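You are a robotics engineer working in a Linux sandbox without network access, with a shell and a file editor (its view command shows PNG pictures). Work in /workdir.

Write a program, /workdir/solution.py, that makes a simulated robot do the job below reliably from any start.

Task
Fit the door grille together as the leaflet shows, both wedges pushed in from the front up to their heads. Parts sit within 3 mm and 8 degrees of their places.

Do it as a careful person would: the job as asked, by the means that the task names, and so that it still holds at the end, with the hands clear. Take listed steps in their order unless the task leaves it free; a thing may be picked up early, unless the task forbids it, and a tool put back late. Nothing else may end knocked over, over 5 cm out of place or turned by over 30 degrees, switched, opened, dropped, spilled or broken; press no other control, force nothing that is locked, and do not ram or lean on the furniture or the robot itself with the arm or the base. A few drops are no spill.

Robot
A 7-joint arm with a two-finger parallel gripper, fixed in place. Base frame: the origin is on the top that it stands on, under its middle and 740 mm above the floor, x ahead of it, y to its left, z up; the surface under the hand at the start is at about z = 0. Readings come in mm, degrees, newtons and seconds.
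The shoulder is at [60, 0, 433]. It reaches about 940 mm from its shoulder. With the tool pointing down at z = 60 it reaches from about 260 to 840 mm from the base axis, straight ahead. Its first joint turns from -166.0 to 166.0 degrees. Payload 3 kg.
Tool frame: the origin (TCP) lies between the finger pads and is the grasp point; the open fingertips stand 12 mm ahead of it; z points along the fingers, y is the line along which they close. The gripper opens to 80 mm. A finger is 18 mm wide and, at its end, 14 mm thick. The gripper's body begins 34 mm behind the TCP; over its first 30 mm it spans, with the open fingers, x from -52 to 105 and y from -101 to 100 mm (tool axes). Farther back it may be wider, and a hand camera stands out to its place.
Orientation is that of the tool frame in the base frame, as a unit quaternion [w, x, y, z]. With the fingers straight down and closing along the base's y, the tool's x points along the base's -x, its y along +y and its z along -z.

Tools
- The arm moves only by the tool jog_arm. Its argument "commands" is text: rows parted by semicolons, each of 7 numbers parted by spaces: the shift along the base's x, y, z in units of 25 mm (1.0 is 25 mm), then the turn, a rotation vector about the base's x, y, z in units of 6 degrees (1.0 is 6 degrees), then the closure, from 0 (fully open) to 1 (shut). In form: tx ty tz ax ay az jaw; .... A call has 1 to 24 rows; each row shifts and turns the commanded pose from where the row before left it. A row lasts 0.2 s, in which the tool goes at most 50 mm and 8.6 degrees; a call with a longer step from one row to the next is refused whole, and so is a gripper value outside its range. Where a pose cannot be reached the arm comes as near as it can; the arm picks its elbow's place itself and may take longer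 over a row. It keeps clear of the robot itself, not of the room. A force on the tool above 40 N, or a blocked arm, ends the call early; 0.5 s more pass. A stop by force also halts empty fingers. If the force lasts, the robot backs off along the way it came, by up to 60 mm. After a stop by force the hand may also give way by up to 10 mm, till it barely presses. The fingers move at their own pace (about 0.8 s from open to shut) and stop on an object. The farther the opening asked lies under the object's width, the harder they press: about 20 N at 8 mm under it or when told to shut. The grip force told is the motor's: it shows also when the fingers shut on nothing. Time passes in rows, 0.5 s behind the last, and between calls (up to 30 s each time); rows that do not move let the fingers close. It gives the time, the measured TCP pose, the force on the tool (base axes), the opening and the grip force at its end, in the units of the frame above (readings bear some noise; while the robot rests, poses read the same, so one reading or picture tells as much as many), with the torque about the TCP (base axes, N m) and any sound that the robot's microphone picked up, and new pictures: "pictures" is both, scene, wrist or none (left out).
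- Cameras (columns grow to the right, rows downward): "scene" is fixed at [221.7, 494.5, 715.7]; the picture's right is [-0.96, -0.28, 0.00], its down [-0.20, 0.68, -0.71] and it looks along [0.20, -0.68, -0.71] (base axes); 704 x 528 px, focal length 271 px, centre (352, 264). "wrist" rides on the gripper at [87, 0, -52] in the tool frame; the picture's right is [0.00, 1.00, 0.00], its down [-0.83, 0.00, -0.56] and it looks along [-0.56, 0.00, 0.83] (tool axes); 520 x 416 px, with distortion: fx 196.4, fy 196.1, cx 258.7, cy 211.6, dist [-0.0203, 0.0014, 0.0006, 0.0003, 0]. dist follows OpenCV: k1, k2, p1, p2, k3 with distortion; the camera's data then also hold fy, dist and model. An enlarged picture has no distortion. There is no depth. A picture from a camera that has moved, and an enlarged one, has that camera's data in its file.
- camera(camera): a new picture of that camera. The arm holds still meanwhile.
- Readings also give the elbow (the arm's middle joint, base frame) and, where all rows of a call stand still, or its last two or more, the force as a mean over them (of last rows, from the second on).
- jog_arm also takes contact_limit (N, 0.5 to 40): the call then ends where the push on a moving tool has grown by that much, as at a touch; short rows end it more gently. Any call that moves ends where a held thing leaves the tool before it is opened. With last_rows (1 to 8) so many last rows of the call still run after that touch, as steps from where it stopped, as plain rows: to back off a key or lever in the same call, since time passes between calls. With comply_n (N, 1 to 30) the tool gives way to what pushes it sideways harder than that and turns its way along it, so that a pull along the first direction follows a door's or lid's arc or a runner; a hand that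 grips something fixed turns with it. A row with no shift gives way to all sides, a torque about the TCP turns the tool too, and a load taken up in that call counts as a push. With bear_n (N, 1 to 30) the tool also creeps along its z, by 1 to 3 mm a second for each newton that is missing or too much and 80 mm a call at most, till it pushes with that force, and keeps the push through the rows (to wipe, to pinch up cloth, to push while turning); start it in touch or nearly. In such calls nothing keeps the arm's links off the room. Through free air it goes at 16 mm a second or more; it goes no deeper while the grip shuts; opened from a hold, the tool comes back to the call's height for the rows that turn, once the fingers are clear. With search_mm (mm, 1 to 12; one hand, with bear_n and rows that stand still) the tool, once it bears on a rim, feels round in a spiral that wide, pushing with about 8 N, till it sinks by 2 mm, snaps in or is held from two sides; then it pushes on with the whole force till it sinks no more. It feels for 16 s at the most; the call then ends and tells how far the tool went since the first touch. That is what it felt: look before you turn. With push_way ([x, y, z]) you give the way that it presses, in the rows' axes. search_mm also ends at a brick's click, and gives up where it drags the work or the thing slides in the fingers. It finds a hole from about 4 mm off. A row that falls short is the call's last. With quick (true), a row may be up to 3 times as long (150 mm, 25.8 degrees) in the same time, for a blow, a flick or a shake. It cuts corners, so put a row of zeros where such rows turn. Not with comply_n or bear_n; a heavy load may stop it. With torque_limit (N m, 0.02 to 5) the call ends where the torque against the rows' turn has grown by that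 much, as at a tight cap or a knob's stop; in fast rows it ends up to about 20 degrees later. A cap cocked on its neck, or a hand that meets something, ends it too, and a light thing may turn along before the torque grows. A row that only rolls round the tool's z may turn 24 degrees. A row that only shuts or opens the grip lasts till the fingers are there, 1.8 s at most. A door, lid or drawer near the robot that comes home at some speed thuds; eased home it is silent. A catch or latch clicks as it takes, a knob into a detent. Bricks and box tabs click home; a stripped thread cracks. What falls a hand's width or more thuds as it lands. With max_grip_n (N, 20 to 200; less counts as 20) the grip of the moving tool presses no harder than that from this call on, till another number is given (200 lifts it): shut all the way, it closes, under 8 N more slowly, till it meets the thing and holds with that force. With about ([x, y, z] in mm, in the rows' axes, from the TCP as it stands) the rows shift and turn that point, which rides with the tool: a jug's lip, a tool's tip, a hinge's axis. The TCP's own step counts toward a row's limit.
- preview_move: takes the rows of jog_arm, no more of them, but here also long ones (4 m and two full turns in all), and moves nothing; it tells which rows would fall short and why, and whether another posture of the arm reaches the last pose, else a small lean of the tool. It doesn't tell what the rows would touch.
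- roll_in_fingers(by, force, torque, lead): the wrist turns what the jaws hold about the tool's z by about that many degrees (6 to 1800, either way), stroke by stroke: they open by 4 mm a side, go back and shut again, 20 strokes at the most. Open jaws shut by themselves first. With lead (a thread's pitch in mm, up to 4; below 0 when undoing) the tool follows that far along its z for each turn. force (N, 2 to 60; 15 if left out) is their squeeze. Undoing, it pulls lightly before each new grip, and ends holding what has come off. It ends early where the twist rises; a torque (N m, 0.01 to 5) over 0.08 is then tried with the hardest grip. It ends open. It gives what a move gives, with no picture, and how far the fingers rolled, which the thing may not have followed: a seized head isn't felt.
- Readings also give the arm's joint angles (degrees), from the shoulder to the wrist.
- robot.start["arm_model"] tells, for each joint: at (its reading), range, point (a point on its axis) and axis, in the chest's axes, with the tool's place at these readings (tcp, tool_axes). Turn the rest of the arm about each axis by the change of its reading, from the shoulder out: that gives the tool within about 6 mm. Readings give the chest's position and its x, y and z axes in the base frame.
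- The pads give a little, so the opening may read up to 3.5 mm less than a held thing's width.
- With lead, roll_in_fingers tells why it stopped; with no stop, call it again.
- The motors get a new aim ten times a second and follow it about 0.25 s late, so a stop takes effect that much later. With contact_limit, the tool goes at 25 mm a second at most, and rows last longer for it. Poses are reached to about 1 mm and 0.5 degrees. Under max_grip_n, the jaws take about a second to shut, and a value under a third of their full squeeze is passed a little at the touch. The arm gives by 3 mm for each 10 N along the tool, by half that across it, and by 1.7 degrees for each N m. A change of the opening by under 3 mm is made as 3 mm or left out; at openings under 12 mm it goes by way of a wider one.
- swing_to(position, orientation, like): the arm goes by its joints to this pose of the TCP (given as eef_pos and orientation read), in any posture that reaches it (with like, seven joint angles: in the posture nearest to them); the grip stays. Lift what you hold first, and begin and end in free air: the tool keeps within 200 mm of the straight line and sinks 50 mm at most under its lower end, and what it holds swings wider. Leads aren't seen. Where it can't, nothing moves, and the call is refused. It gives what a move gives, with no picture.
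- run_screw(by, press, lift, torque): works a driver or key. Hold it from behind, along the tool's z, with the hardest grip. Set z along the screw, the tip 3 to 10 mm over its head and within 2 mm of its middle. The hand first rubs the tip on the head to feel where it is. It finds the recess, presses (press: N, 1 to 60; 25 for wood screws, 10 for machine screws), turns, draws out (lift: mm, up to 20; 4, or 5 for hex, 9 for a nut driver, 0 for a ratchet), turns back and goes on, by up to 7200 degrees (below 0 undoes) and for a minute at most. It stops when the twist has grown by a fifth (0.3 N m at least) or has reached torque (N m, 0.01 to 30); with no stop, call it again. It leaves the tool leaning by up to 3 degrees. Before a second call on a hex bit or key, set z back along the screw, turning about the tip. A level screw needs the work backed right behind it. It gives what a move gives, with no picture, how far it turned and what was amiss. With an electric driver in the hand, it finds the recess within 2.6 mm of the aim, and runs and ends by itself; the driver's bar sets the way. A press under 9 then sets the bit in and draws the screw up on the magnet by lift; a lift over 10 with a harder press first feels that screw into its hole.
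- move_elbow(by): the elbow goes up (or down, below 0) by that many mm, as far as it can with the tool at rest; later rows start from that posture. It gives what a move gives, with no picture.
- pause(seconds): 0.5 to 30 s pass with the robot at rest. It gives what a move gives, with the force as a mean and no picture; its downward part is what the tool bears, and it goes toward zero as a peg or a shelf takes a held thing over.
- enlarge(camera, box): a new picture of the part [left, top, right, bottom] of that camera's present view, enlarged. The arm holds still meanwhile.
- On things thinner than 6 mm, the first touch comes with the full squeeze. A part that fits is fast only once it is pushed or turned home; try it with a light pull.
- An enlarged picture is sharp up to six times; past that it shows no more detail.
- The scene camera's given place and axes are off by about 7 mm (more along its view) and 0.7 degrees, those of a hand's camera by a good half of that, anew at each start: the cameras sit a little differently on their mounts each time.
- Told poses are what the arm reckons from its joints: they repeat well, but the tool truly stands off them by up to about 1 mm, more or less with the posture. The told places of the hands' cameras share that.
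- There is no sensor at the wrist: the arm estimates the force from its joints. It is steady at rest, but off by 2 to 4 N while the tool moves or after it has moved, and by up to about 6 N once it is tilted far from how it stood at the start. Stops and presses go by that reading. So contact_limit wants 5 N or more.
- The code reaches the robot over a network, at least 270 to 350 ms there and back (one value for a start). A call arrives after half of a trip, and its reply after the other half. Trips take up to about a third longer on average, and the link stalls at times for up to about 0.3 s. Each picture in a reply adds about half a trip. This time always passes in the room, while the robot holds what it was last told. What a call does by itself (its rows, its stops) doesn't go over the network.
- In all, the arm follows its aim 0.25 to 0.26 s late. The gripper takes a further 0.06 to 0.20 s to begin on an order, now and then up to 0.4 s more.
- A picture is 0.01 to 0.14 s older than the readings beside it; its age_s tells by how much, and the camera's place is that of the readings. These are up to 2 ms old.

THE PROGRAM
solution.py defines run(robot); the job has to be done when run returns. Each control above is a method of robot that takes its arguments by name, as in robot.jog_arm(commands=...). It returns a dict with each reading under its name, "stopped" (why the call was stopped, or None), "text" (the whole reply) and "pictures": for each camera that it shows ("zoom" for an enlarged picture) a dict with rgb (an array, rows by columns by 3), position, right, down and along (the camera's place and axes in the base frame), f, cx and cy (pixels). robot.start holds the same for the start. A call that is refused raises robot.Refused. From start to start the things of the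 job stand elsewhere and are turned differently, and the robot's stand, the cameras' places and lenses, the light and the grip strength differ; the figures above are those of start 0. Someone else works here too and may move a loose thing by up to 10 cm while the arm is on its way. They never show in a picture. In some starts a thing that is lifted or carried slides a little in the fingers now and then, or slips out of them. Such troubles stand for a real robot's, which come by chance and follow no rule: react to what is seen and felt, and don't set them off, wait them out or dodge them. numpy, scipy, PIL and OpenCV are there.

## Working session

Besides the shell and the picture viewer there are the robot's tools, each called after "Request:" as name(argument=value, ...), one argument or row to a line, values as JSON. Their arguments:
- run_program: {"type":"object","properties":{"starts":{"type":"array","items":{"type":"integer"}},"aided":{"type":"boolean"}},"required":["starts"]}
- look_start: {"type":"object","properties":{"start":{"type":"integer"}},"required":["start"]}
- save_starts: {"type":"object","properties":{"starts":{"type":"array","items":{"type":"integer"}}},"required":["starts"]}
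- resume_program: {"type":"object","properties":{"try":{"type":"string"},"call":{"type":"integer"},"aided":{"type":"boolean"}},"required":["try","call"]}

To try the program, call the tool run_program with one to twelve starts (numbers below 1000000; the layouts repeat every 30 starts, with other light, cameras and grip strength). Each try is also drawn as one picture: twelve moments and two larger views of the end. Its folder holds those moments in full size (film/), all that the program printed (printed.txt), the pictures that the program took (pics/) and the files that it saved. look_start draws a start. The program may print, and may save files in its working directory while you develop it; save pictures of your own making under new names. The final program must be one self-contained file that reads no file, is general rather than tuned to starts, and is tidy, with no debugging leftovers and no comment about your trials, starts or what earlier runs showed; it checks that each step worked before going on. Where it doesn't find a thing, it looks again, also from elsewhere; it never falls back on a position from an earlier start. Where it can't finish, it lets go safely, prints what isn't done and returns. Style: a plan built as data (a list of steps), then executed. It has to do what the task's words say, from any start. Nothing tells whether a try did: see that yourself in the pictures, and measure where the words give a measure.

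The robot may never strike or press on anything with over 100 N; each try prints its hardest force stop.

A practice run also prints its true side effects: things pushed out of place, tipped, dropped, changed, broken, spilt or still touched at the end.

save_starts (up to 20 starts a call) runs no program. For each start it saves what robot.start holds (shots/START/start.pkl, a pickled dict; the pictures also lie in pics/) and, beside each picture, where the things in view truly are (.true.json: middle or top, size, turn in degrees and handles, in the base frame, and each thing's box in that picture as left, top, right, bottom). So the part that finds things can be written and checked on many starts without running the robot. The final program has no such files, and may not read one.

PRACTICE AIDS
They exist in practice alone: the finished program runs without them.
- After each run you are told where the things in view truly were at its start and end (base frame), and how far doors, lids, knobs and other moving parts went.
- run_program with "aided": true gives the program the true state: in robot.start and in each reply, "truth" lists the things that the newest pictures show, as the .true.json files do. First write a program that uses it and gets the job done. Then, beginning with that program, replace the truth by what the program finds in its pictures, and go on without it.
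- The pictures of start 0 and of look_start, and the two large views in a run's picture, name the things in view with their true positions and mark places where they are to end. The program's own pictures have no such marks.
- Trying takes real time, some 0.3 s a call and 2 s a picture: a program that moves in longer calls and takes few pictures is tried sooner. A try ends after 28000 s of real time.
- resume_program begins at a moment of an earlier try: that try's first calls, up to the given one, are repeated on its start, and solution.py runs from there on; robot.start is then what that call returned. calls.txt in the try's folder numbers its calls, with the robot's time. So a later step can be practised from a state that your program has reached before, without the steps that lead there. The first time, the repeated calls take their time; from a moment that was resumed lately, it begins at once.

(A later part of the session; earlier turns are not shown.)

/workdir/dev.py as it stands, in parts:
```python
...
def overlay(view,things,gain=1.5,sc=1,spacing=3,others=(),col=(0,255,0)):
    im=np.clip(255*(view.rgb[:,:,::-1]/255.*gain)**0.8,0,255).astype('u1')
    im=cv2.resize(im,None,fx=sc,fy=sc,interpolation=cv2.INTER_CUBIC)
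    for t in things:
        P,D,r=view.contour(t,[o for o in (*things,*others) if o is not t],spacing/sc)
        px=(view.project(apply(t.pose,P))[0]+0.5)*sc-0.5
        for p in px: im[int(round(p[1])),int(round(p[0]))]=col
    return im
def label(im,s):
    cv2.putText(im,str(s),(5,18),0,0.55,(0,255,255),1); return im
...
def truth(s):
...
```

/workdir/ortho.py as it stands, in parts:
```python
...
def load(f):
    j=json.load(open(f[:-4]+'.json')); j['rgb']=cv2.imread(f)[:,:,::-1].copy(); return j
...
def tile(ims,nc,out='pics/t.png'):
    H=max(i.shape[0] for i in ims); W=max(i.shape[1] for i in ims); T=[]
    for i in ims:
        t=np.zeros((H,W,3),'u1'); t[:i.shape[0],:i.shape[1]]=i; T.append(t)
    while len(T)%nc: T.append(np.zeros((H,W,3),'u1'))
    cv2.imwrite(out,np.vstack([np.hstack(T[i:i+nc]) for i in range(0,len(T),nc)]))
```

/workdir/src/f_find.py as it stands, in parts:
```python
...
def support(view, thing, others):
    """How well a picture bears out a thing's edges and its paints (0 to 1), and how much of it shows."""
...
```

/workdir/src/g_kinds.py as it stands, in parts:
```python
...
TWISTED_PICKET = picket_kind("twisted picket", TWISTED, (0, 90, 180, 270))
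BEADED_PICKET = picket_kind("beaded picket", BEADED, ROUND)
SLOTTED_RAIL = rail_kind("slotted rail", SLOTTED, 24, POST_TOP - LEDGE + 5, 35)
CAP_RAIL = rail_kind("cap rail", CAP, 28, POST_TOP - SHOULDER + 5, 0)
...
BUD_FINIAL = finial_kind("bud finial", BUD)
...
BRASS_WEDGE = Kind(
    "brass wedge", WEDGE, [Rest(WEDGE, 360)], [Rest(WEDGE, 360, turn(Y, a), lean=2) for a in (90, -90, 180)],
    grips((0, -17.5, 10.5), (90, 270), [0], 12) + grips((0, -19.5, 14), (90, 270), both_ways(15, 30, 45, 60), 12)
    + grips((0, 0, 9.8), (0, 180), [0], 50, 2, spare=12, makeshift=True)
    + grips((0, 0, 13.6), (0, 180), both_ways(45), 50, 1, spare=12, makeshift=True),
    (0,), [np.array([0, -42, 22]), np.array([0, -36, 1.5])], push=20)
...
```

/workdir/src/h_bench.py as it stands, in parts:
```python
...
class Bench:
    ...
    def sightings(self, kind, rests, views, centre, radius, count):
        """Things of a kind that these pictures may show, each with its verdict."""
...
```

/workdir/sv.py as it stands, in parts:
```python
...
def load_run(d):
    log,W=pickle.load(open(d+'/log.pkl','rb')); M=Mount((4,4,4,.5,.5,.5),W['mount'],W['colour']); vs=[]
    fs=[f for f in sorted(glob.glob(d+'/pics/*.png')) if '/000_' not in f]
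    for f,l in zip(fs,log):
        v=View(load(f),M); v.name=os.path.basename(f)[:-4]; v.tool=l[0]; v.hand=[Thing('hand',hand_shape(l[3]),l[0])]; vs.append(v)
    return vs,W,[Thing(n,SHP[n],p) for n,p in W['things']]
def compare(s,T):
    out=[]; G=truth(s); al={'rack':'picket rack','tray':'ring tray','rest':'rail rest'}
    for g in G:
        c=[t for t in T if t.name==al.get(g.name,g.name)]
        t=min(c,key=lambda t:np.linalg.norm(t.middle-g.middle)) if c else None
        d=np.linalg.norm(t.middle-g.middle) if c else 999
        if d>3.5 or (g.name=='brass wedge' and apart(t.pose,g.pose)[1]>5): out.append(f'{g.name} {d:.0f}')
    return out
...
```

View /workdir/pics/t.png

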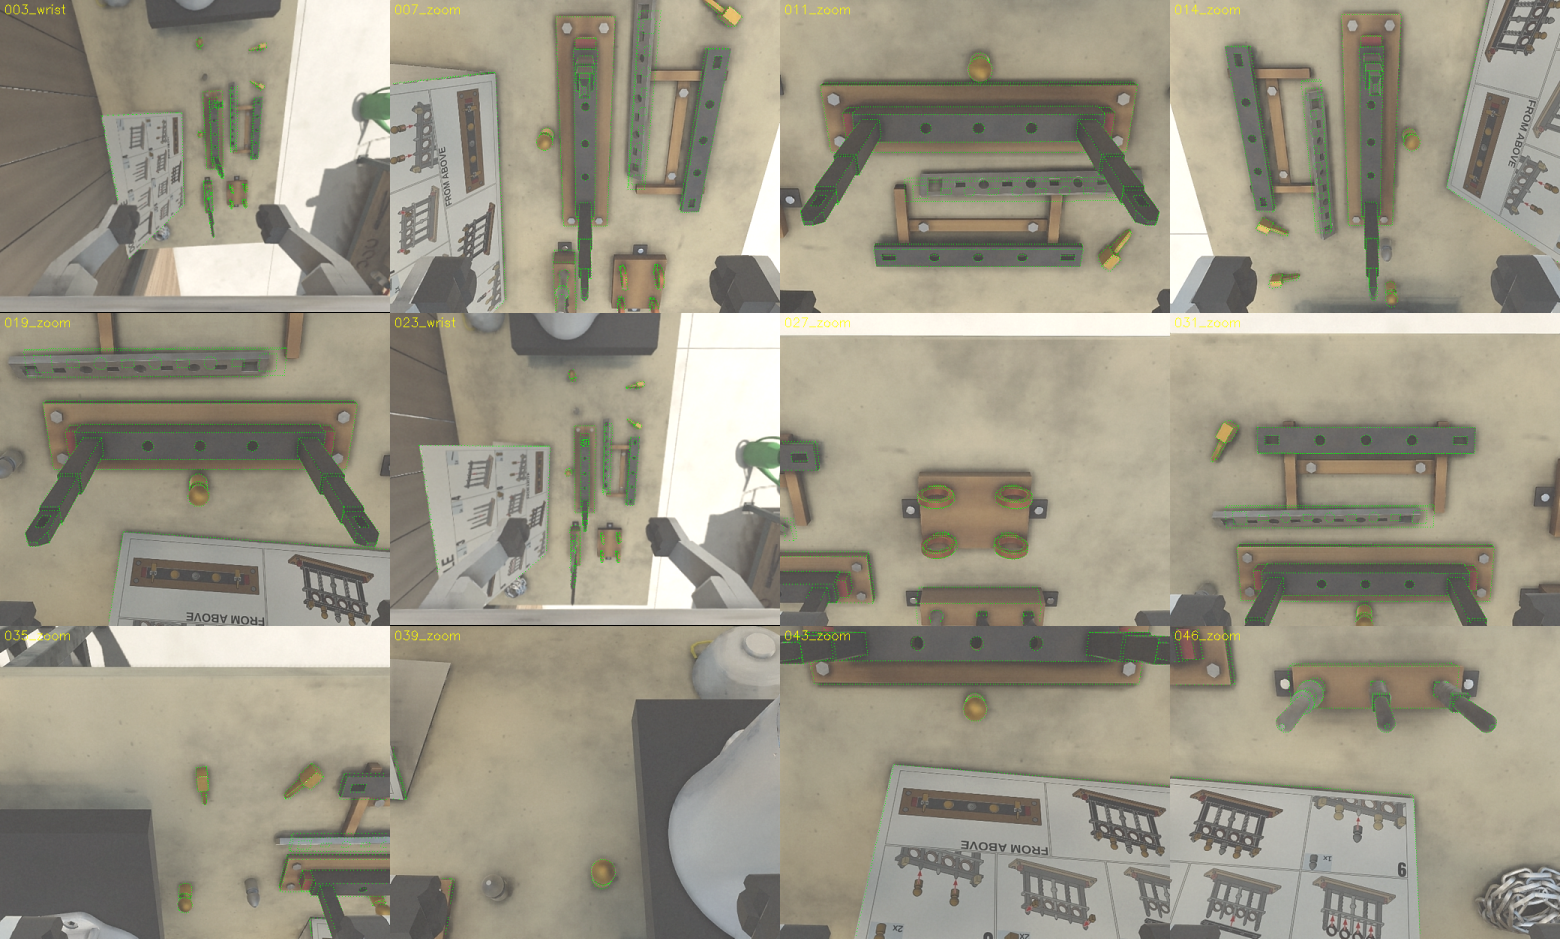

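Request:
run_program(
  starts=[1,6,10,13,14,15,16,19],
)

```text
start 1: the program ran to its end; ended at 72 s after 38 calls; force stops 0; side effects: none; picture: runs/015_start1/film.png
truly, at the start (base frame, mm): twisted picket middle [815.0, 10.0, 95.0], turned 180.0 degrees; ball finial middle [235.0, -68.0, 21.0], turned 138.0 degrees; beaded picket middle [705.0, 10.0, 95.0], turned -180.0 degrees; bud finial middle [524.0, -90.0, 22.0], turned 32.0 degrees; twisted picket middle [760.0, 10.0, 95.0], turned 180.0 degrees; ball finial middle [366.0, -68.0, 21.0], turned -97.0 degrees; copper ring middle [790.0, 170.0, 29.0], turned 180.0 degrees; copper ring middle [790.0, 110.0, 29.0], turned 180.0 degrees; copper ring middle [710.0, 170.0, 29.0], turned 180.0 degrees; copper ring middle [710.0, 110.0, 29.0], turned 180.0 degrees; slotted rail middle [447.0, 146.0, 16.0], turned 175.0 degrees; cap rail middle [470.0, 207.0, 16.0], turned 180.0 degrees; brass wedge middle [281.0, 209.0, 10.0], turned 151.0 degrees; brass wedge middle [276.0, 60.0, 10.0], turned 164.0 degrees; leaflet middle [444.0, -260.0, 133.0], turned 178.0 degrees
truly, at the end (base frame, mm): twisted picket middle [815.0, 10.0, 95.0], turned 180.0 degrees; ball finial middle [235.0, -68.0, 21.0], turned 138.0 degrees; beaded picket middle [705.0, 10.0, 95.0], turned -180.0 degrees; bud finial middle [524.0, -90.0, 22.0], turned 32.0 degrees; twisted picket middle [760.0, 10.0, 95.0], turned 180.0 degrees; ball finial middle [366.0, -68.0, 21.0], turned -97.0 degrees; copper ring middle [790.0, 170.0, 29.0], turned 180.0 degrees; copper ring middle [790.0, 110.0, 29.0], turned 180.0 degrees; copper ring middle [710.0, 170.0, 29.0], turned 180.0 degrees; copper ring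 middle [710.0, 110.0, 29.0], turned 180.0 degrees; slotted rail middle [447.0, 146.0, 16.0], turned 175.0 degrees; cap rail middle [470.0, 207.0, 16.0], turned 180.0 degrees; brass wedge middle [281.0, 209.0, 10.0], turned 151.0 degrees; brass wedge middle [276.0, 60.0, 10.0], turned 164.0 degrees; chain middle [945.0, -240.0, 25.0], turned -171.0 degrees; leaflet middle [444.0, -260.0, 133.0], turned 178.0 degrees
12 parts ['stand', 'frame', 'leaflet', 'picket rack'] cpu 68

start 6: the program ran to its end; ended at 71 s after 36 calls; force stops 0; side effects: none; picture: runs/015_start6/film.png
truly, at the start (base frame, mm): twisted picket middle [815.0, 10.0, 95.0], turned 180.0 degrees; ball finial middle [466.0, -28.0, 21.0], turned 75.0 degrees; beaded picket middle [705.0, 10.0, 95.0], turned -180.0 degrees; bud finial middle [333.0, 283.0, 22.0], turned 76.0 degrees; twisted picket middle [760.0, 10.0, 95.0], turned 180.0 degrees; ball finial middle [265.0, 70.0, 21.0], turned -158.0 degrees; copper ring middle [790.0, 170.0, 29.0], turned 180.0 degrees; copper ring middle [790.0, 110.0, 29.0], turned 180.0 degrees; copper ring middle [710.0, 170.0, 29.0], turned 180.0 degrees; copper ring middle [710.0, 110.0, 29.0], turned 180.0 degrees; slotted rail middle [484.0, 116.0, 11.0], turned -180.0 degrees; cap rail middle [470.0, 207.0, 16.0], turned 180.0 degrees; brass wedge middle [217.0, 105.0, 10.0], turned 173.0 degrees; brass wedge middle [223.0, 227.0, 10.0], turned 156.0 degrees
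truly, at the end (base frame, mm): twisted picket middle [815.0, 10.0, 95.0], turned 180.0 degrees; ball finial middle [466.0, -28.0, 21.0], turned 75.0 degrees; beaded picket middle [705.0, 10.0, 95.0], turned -180.0 degrees; bud finial middle [333.0, 283.0, 22.0], turned 76.0 degrees; twisted picket middle [760.0, 10.0, 95.0], turned 180.0 degrees; ball finial middle [265.0, 70.0, 21.0], turned -158.0 degrees; copper ring middle [790.0, 170.0, 29.0], turned 180.0 degrees; copper ring middle [790.0, 110.0, 29.0], turned 180.0 degrees; copper ring middle [710.0, 170.0, 29.0], turned 180.0 degrees; copper ring middle [710.0, 110.0, 29.0], turned 180.0 degrees; slotted rail middle [484.0, 116.0, 11.0], turned -180.0 degrees; cap rail middle [470.0, 207.0, 16.0], turned 180.0 degrees; brass wedge middle [217.0, 105.0, 10.0], turned 173.0 degrees; brass wedge middle [223.0, 227.0, 10.0], turned 156.0 degrees; leaflet middle [460.0, -212.0, 133.0], turned 178.0 degrees; chain middle [945.0, -240.0, 25.0], turned -171.0 degrees
14 parts ['stand', 'frame', 'leaflet', 'picket rack'] cpu 55

start 10: the program ran to its end; ended at 72 s after 36 calls; force stops 0; side effects: none; picture: runs/015_start10/film.png
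truly, at the start (base frame, mm): twisted picket middle [815.0, 10.0, 95.0], turned 180.0 degrees; ball finial middle [386.0, -92.0, 21.0], turned -19.0 degrees; beaded picket middle [705.0, 10.0, 95.0], turned -180.0 degrees; bud finial middle [427.0, -33.0, 22.0], turned 20.0 degrees; twisted picket middle [760.0, 10.0, 95.0], turned 180.0 degrees; ball finial middle [255.0, -2.0, 21.0], turned -86.0 degrees; copper ring middle [790.0, 170.0, 29.0], turned 180.0 degrees; copper ring middle [790.0, 110.0, 29.0], turned 180.0 degrees; copper ring middle [710.0, 170.0, 29.0], turned 180.0 degrees; copper ring middle [710.0, 110.0, 29.0], turned 180.0 degrees; slotted rail middle [488.0, 152.0, 16.0], turned -180.0 degrees; cap rail middle [470.0, 207.0, 16.0], turned 180.0 degrees; brass wedge middle [305.0, 158.0, 10.0], turned 159.0 degrees; brass wedge middle [298.0, 249.0, 10.0], turned -147.0 degrees; leaflet middle [543.0, -246.0, 133.0], turned 177.0 degrees
truly, at the end (base frame, mm): twisted picket middle [815.0, 10.0, 95.0], turned 180.0 degrees; ball finial middle [386.0, -92.0, 21.0], turned -19.0 degrees; beaded picket middle [705.0, 10.0, 95.0], turned -180.0 degrees; bud finial middle [427.0, -33.0, 22.0], turned 20.0 degrees; twisted picket middle [760.0, 10.0, 95.0], turned 180.0 degrees; ball finial middle [255.0, -2.0, 21.0], turned -86.0 degrees; copper ring middle [790.0, 170.0, 29.0], turned 180.0 degrees; copper ring middle [790.0, 110.0, 29.0], turned 180.0 degrees; copper ring middle [710.0, 170.0, 29.0], turned 180.0 degrees; copper ring middle [710.0, 110.0, 29.0], turned 180.0 degrees; slotted rail middle [488.0, 152.0, 16.0], turned -180.0 degrees; cap rail middle [470.0, 207.0, 16.0], turned 180.0 degrees; brass wedge middle [305.0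, 158.0, 10.0], turned 159.0 degrees; brass wedge middle [298.0, 249.0, 10.0], turned -147.0 degrees; leaflet middle [543.0, -246.0, 133.0], turned 177.0 degrees; chain middle [945.0, -240.0, 25.0], turned -171.0 degrees
13 parts ['stand', 'frame', 'leaflet', 'rail rest', 'picket rack'] cpu 53

start 13: the program ran to its end; ended at 70 s after 36 calls; force stops 0; side effects: none; picture: runs/015_start13/film.png
truly, at the start (base frame, mm): twisted picket middle [815.0, 10.0, 95.0], turned 180.0 degrees; ball finial middle [260.0, -120.0, 21.0], turned -140.0 degrees; beaded picket middle [705.0, 10.0, 95.0], turned -180.0 degrees; bud finial middle [295.0, 240.0, 22.0], turned -165.0 degrees; twisted picket middle [760.0, 10.0, 95.0], turned 180.0 degrees; ball finial middle [270.0, 2.0, 21.0], turned 145.0 degrees; copper ring middle [790.0, 170.0, 29.0], turned 180.0 degrees; copper ring middle [790.0, 110.0, 29.0], turned 180.0 degrees; copper ring middle [710.0, 170.0, 29.0], turned 180.0 degrees; copper ring middle [710.0, 110.0, 29.0], turned 180.0 degrees; slotted rail middle [497.0, 139.0, 16.0], turned -167.0 degrees; cap rail middle [470.0, 207.0, 16.0], turned 180.0 degrees; brass wedge middle [294.0, 152.0, 10.0], turned 167.0 degrees; brass wedge middle [203.0, 234.0, 10.0], turned -175.0 degrees
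truly, at the end (base frame, mm): twisted picket middle [815.0, 10.0, 95.0], turned 180.0 degrees; ball finial middle [260.0, -120.0, 21.0], turned -140.0 degrees; beaded picket middle [705.0, 10.0, 95.0], turned -180.0 degrees; bud finial middle [295.0, 240.0, 22.0], turned -165.0 degrees; twisted picket middle [760.0, 10.0, 95.0], turned 180.0 degrees; ball finial middle [270.0, 2.0, 21.0], turned 145.0 degrees; copper ring middle [790.0, 170.0, 29.0], turned 180.0 degrees; copper ring middle [790.0, 110.0, 29.0], turned 180.0 degrees; copper ring middle [710.0, 170.0, 29.0], turned 180.0 degrees; copper ring middle [710.0, 110.0, 29.0], turned 180.0 degrees; slotted rail middle [497.0, 139.0, 16.0], turned -167.0 degrees; cap rail middle [470.0, 207.0, 16.0], turned 180.0 degrees; brass wedge middle [294.0, 152.0, 10.0], turned 167.0 degrees; brass wedge middle [203.0, 234.0, 10.0], turned -175.0 degrees; leaflet middle [538.0, -158.0, 133.0], turned 173.0 degrees; chain middle [945.0, -240.0, 25.0], turned -171.0 degrees
12 parts ['stand', 'frame', 'leaflet', 'picket rack'] cpu 55

start 14: the program ran to its end; ended at 75 s after 37 calls; force stops 0; side effects: none; picture: runs/015_start14/film.png
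truly, at the start (base frame, mm): twisted picket middle [640.0, 513.0, 95.0], turned -135.0 degrees; ball finial middle [372.0, 219.0, 21.0], turned -3.0 degrees; beaded picket middle [562.0, 435.0, 95.0], turned -135.0 degrees; bud finial middle [334.0, 135.0, 22.0], turned -62.0 degrees; twisted picket middle [601.0, 474.0, 95.0], turned -135.0 degrees; ball finial middle [210.0, 102.0, 21.0], turned 85.0 degrees; copper ring middle [509.0, 608.0, 29.0], turned -135.0 degrees; copper ring middle [552.0, 566.0, 29.0], turned -135.0 degrees; copper ring middle [453.0, 551.0, 29.0], turned -135.0 degrees; copper ring middle [495.0, 509.0, 29.0], turned -135.0 degrees; slotted rail middle [294.0, 341.0, 16.0], turned -131.0 degrees; cap rail middle [257.0, 408.0, 16.0], turned -135.0 degrees; brass wedge middle [119.0, 278.0, 10.0], turned -171.0 degrees; brass wedge middle [167.0, 146.0, 10.0], turned -98.0 degrees
truly, at the end (base frame, mm): twisted picket middle [640.0, 513.0, 95.0], turned -135.0 degrees; ball finial middle [372.0, 219.0, 21.0], turned -3.0 degrees; beaded picket middle [562.0, 435.0, 95.0], turned -135.0 degrees; bud finial middle [334.0, 135.0, 22.0], turned -62.0 degrees; twisted picket middle [601.0, 474.0, 95.0], turned -135.0 degrees; ball finial middle [210.0, 102.0, 21.0], turned 85.0 degrees; copper ring middle [509.0, 608.0, 29.0], turned -135.0 degrees; copper ring middle [552.0, 566.0, 29.0], turned -135.0 degrees; copper ring middle [453.0, 551.0, 29.0], turned -135.0 degrees; copper ring middle [495.0, 509.0, 29.0], turned -135.0 degrees; slotted rail middle [294.0, 341.0, 16.0], turned -131.0 degrees; cap rail middle [257.0, 408.0, 16.0], turned -135.0 degrees; brass wedge middle [119.0, 278.0, 10.0], turned -171.0 degrees; brass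 wedge middle [167.0, 146.0, 10.0], turned -98.0 degrees; chain middle [909.0, 428.0, 25.0], turned -126.0 degrees; leaflet middle [580.0, 67.0, 133.0], turned -134.0 degrees
11 parts ['stand', 'frame', 'leaflet', 'picket rack'] cpu 65

start 15: the program ran to its end; ended at 55 s after 28 calls; force stops 0; side effects: none; picture: runs/015_start15/film.png
truly, at the start (base frame, mm): twisted picket middle [815.0, 10.0, 95.0], turned 180.0 degrees; ball finial middle [232.0, -86.0, 21.0], turned -44.0 degrees; beaded picket middle [705.0, 10.0, 95.0], turned -180.0 degrees; bud finial middle [489.0, -74.0, 22.0], turned -44.0 degrees; twisted picket middle [760.0, 10.0, 95.0], turned 180.0 degrees; ball finial middle [379.0, -61.0, 21.0], turned -36.0 degrees; copper ring middle [790.0, 170.0, 29.0], turned 180.0 degrees; copper ring middle [790.0, 110.0, 29.0], turned 180.0 degrees; copper ring middle [710.0, 170.0, 29.0], turned 180.0 degrees; copper ring middle [710.0, 110.0, 29.0], turned 180.0 degrees; slotted rail middle [399.0, 126.0, 15.0], turned -176.0 degrees; cap rail middle [470.0, 207.0, 16.0], turned 180.0 degrees; brass wedge middle [237.0, 252.0, 10.0], turned 143.0 degrees; brass wedge middle [218.0, 159.0, 10.0], turned 162.0 degrees
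truly, at the end (base frame, mm): twisted picket middle [815.0, 10.0, 95.0], turned 180.0 degrees; ball finial middle [232.0, -86.0, 21.0], turned -44.0 degrees; beaded picket middle [705.0, 10.0, 95.0], turned -180.0 degrees; twisted picket middle [760.0, 10.0, 95.0], turned 180.0 degrees; ball finial middle [379.0, -61.0, 21.0], turned -36.0 degrees; copper ring middle [790.0, 170.0, 29.0], turned 180.0 degrees; copper ring middle [790.0, 110.0, 29.0], turned 180.0 degrees; copper ring middle [710.0, 170.0, 29.0], turned 180.0 degrees; copper ring middle [710.0, 110.0, 29.0], turned 180.0 degrees; slotted rail middle [399.0, 126.0, 15.0], turned -176.0 degrees; cap rail middle [470.0, 207.0, 16.0], turned 180.0 degrees; brass wedge middle [237.0, 252.0, 10.0], turned 143.0 degrees; brass wedge middle [218.0, 159.0, 10.0], turned 162.0 degrees
SETBACK the arm was stopped on its way
0 parts ['stand', 'frame', 'leaflet'] cpu 7

start 16: the program ran to its end; ended at 75 s after 39 calls; force stops 0; side effects: none; picture: runs/015_start16/film.png
truly, at the start (base frame, mm): twisted picket middle [442.0, -710.0, 95.0], turned 135.0 degrees; ball finial middle [315.0, -212.0, 21.0], turned -65.0 degrees; beaded picket middle [364.0, -633.0, 95.0], turned 135.0 degrees; bud finial middle [103.0, -420.0, 22.0], turned 10.0 degrees; twisted picket middle [403.0, -672.0, 95.0], turned 135.0 degrees; ball finial middle [212.0, -129.0, 21.0], turned 31.0 degrees; copper ring middle [538.0, -580.0, 29.0], turned 135.0 degrees; copper ring middle [495.0, -622.0, 29.0], turned 135.0 degrees; copper ring middle [481.0, -523.0, 29.0], turned 135.0 degrees; copper ring middle [439.0, -566.0, 29.0], turned 135.0 degrees; slotted rail middle [234.0, -353.0, 10.0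], turned 141.0 degrees; cap rail middle [334.0, -330.0, 16.0], turned 137.0 degrees; brass wedge middle [39.0, -223.0, 10.0], turned 107.0 degrees; brass wedge middle [148.0, -216.0, 10.0], turned 105.0 degrees
truly, at the end (base frame, mm): twisted picket middle [442.0, -710.0, 95.0], turned 135.0 degrees; ball finial middle [315.0, -212.0, 21.0], turned -65.0 degrees; beaded picket middle [364.0, -633.0, 95.0], turned 135.0 degrees; bud finial middle [103.0, -420.0, 22.0], turned 10.0 degrees; twisted picket middle [403.0, -672.0, 95.0], turned 135.0 degrees; ball finial middle [212.0, -129.0, 21.0], turned 31.0 degrees; copper ring middle [538.0, -580.0, 29.0], turned 135.0 degrees; copper ring middle [495.0, -622.0, 29.0], turned 135.0 degrees; copper ring middle [481.0, -523.0, 29.0], turned 135.0 degrees; copper ring middle [439.0, -566.0, 29.0], turned 135.0 degrees; slotted rail middle [234.0, -353.0, 10.0], turned 141.0 degrees; cap rail middle [334.0, -330.0, 16.0], turned 137.0 degrees; brass wedge middle [39.0, -223.0, 10.0], turned 107.0 degrees; brass wedge middle [148.0, -216.0, 10.0], turned 105.0 degrees; chain middle [357.0, -979.0, 25.0], turned 144.0 degrees
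13 parts ['stand', 'frame', 'leaflet', 'picket rack'] cpu 53

start 19: the program ran to its end; ended at 77 s after 39 calls; force stops 0; side effects: none; picture: runs/015_start19/film.png
truly, at the start (base frame, mm): twisted picket middle [442.0, -710.0, 95.0], turned 135.0 degrees; ball finial middle [219.0, -568.0, 21.0], turned 33.0 degrees; beaded picket middle [364.0, -633.0, 95.0], turned 135.0 degrees; bud finial middle [185.0, -329.0, 22.0], turned -97.0 degrees; twisted picket middle [403.0, -672.0, 95.0], turned 135.0 degrees; ball finial middle [-45.0, -200.0, 21.0], turned 55.0 degrees; copper ring middle [538.0, -580.0, 29.0], turned 135.0 degrees; copper ring middle [495.0, -622.0, 29.0], turned 135.0 degrees; copper ring middle [481.0, -523.0, 29.0], turned 135.0 degrees; copper ring middle [439.0, -566.0, 29.0], turned 135.0 degrees; slotted rail middle [292.0, -372.0, 16.0], turned 135.0 degrees; cap rail middle [337.0, -327.0, 16.0], turned 135.0 degrees; brass wedge middle [219.0, -221.0, 10.0], turned 131.0 degrees; brass wedge middle [175.0, -80.0, 10.0], turned 112.0 degrees; leaflet middle [-32.0, -602.0, 133.0], turned 134.0 degrees
truly, at the end (base frame, mm): twisted picket middle [442.0, -710.0, 95.0], turned 135.0 degrees; ball finial middle [219.0, -568.0, 21.0], turned 33.0 degrees; beaded picket middle [364.0, -633.0, 95.0], turned 135.0 degrees; bud finial middle [185.0, -329.0, 22.0], turned -97.0 degrees; twisted picket middle [403.0, -672.0, 95.0], turned 135.0 degrees; ball finial middle [-45.0, -200.0, 21.0], turned 55.0 degrees; copper ring middle [538.0, -580.0, 29.0], turned 135.0 degrees; copper ring middle [495.0, -622.0, 29.0], turned 135.0 degrees; copper ring middle [481.0, -523.0, 29.0], turned 135.0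 degrees; copper ring middle [439.0, -566.0, 29.0], turned 135.0 degrees; slotted rail middle [292.0, -372.0, 16.0], turned 135.0 degrees; cap rail middle [337.0, -327.0, 16.0], turned 135.0 degrees; brass wedge middle [219.0, -221.0, 10.0], turned 131.0 degrees; brass wedge middle [175.0, -80.0, 10.0], turned 112.0 degrees; chain middle [357.0, -979.0, 25.0], turned 144.0 degrees
13 parts ['stand', 'frame', 'leaflet', 'picket rack'] cpu 51
```

```bash
cd /workdir && tail -5 runs/015_start15/calls.txt; cat > d10.py <<'EOF'
from sv import *
for d in sorted(glob.glob('runs/01[45]_start*')):
    s=int(d.split('start')[1]); vs,W,T=load_run(d)
    if s!=15: print(s,len(vs),compare(s,T))
    else: log,_=pickle.load(open(d+'/log.pkl','rb')); print([l[2].round() for l in log])
EOF
python d10.py
```

```text
23 45.1 s jog_arm
24 45.5 s enlarge
25 53.3 s swing_to
26 54.3 s jog_arm
27 54.6 s enlarge
7 12 ['rack 4', 'tray 999', 'rest 999', 'bud finial 999', 'slotted rail 17']
1 14 ['rack 605', 'tray 999', 'rest 999', 'twisted picket 999', 'twisted picket 999']
10 12 ['rack 12', 'tray 999', 'twisted picket 56', 'copper ring 5', 'copper ring 4', 'leaflet 111']
13 12 ['rack 9', 'tray 999', 'rest 999', 'twisted picket 55', 'bud finial 999']
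14 13 ['rack 10', 'tray 999', 'rest 999', 'twisted picket 999', 'beaded picket 4', 'bud finial 999', 'twisted picket 999', 'slotted rail 26']
[array([ 56., -22.,  -1., 126.,  -0.,  91.,   0.]), array([  7., -23.,   0., 156.,   1.,  57.,   6.]), array([  0., -16.,  -1., 151., -13.,  46., -81.]), array([   9.,   -8.,   -4.,  146.,   -3.,   33., -172.]), array([ 11., -14.,   2., 150.,  14.,  43.,  93.]), array([  6., -18.,   0., 136.,   2.,  84.,   5.]), array([ 19.,  39.,  -0.,  80.,  10.,  59., 103.]), array([ 17., -10.,   2., 148.,  35.,  39.,  83.]), array([  69.,  -14.,    0.,  159.,   -3.,   41., -198.])]
16 13 ['rack 4', 'tray 999', 'rest 999', 'twisted picket 54', 'ball finial 6', 'bud finial 5', 'slotted rail 27', 'cap rail 24', 'brass wedge 4']
19 13 ['rack 25', 'tray 999', 'rest 999', 'bud finial 5', 'copper ring 4', 'slotted rail 39', 'brass wedge 148', 'leaflet 29']
6 12 ['rack 5', 'tray 999', 'rest 999', 'slotted rail 5', 'brass wedge 4']
```

View /workdir/runs/015_start15/film.png

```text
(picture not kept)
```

```bash
cd /workdir && cat > d11.py <<'EOF'
from sv import *
class A: pass
def bench_of(d):
    vs,W,T=load_run(d); b=Bench(A()); b.things=T[:3]; b.base=W['base']; b.planes=W['planes']; b.bare=W['bare']; return b,vs,T
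def show(b,s,kind,views,n=2,fallen=False):
    G=truth(s); t0=time.time(); S=b.sightings(kind,[*kind.rests,*(kind.fallen if fallen else ())],views,b.base[:3,3],600,n); S.sort(key=lambda x:-x[0]); o=f'{s} {kind.name} {time.time()-t0:.0f}s:'
    for sc,t in S[:n+3]:
        g=min(G,key=lambda g:np.linalg.norm(g.middle-t.middle)); e,p,w=np.transpose([support(v,t,b.things) for v in views]); w=w**2+1e-9
        o+=f' | {sc:.2f} e{np.average(e,weights=w):.2f} p{np.average(p,weights=w):.2f} {g.name[:5]} {np.linalg.norm(g.middle-t.middle):.0f}'
    print(o); return S
RUNS={int(d.split('start')[1]):d for d in sorted(glob.glob('runs/01[45]_start*')) if 'start15' not in d}
if __name__=='__main__':
    for s,ks in ((7,[BUD_FINIAL,SLOTTED_RAIL]),(1,[TWISTED_PICKET,BEADED_PICKET]),(14,[TWISTED_PICKET,BUD_FINIAL,SLOTTED_RAIL]),(19,[BRASS_WEDGE,SLOTTED_RAIL]),(16,[CAP_RAIL,TWISTED_PICKET])):
        b,vs,T=bench_of(RUNS[s])
        for k in ks: show(b,s,k,vs[6:])
    ims=[]
    for s in (1,14,10):
        b,vs,T=bench_of(RUNS[s]); G=truth(s); p=[g for g in G if 'picket' in g.name]
        for v in sorted(vs[1:],key=lambda v:-support(v,p[0],[])[2]*v.f[0])[:3]: ims.append(label(overlay(v,[t for t in T[1:]],gain=1.2),f'{s} {v.name}'))
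    tile(ims,3)
EOF
python d11.py
```

```text
7 bud finial 1s: | 0.29 e0.49 p0.60 bud f 5 | 0.13 e0.18 p0.76 cap r 116 | 0.11 e0.23 p0.53 beade 81 | 0.11 e0.21 p0.50 brass 54 | 0.09 e0.24 p0.41 bud f 9
7 slotted rail 18s: | 0.48 e0.60 p0.84 ball  81 | 0.38 e0.44 p0.93 cap r 1 | 0.31 e0.45 p0.70 slott 17 | 0.29 e0.56 p0.60 slott 14 | 0.27 e0.41 p0.68 slott 51
1 twisted picket 1s: | 0.17 e0.24 p0.86 cap r 80 | 0.15 e0.21 p0.90 cap r 96 | 0.13 e0.18 p0.87 cap r 82 | 0.04 e0.09 p0.56 brass 158 | 0.03 e0.05 p0.68 brass 229
1 beaded picket 1s: | 0.54 e0.64 p0.90 beade 1 | 0.35 e0.56 p0.73 twist 4 | 0.32 e0.53 p0.70 twist 2 | 0.15 e0.21 p0.86 cap r 98 | 0.13 e0.20 p0.81 cap r 97
14 twisted picket 1s: | 0.07 e0.10 p0.86 ball  205 | 0.04 e0.07 p0.61 brass 91 | 0.04 e0.07 p0.60 brass 90 | 0.02 e0.04 p0.58 brass 164 | 0.00 e0.05 p0.01 bud f 96
14 bud finial 1s: | 0.04 e0.11 p0.37 beade 82 | 0.04 e0.15 p0.26 bud f 116 | 0.03 e0.15 p0.24 bud f 120 | 0.03 e0.16 p0.18 bud f 146 | 0.00 e0.10 p0.04 bud f 137
14 slotted rail 25s: | 0.62 e0.68 p0.90 slott 26 | 0.60 e0.64 p0.93 slott 17 | 0.60 e0.64 p0.87 slott 37 | 0.56 e0.60 p0.93 slott 13 | 0.51 e0.55 p0.92 cap r 3
19 brass wedge 1s: | 0.39 e0.60 p0.69 brass 2 | 0.18 e0.42 p0.53 brass 3 | 0.10 e0.26 p0.43 ball  22 | 0.09 e0.23 p0.44 ball  22 | 0.08 e0.18 p0.45 ball  24
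19 slotted rail 19s: | 0.61 e0.65 p0.87 slott 39 | 0.55 e0.65 p0.84 slott 23 | 0.50 e0.63 p0.82 slott 50 | 0.50 e0.57 p0.93 slott 25 | 0.48 e0.52 p0.91 slott 1
16 cap rail 11s: | 0.35 e0.42 p0.86 cap r 24 | 0.27 e0.36 p0.80 cap r 58 | 0.23 e0.27 p0.87 cap r 2 | 0.22 e0.27 p0.85 cap r 23 | 0.22 e0.25 p0.89 cap r 24
16 twisted picket 0s: | 0.50 e0.65 p0.85 twist 3 | 0.09 e0.20 p0.52 ball  92 | 0.07 e0.12 p0.68 ball  105 | 0.07 e0.15 p0.47 ball  89 | 0.06 e0.08 p0.93 brass 266
```

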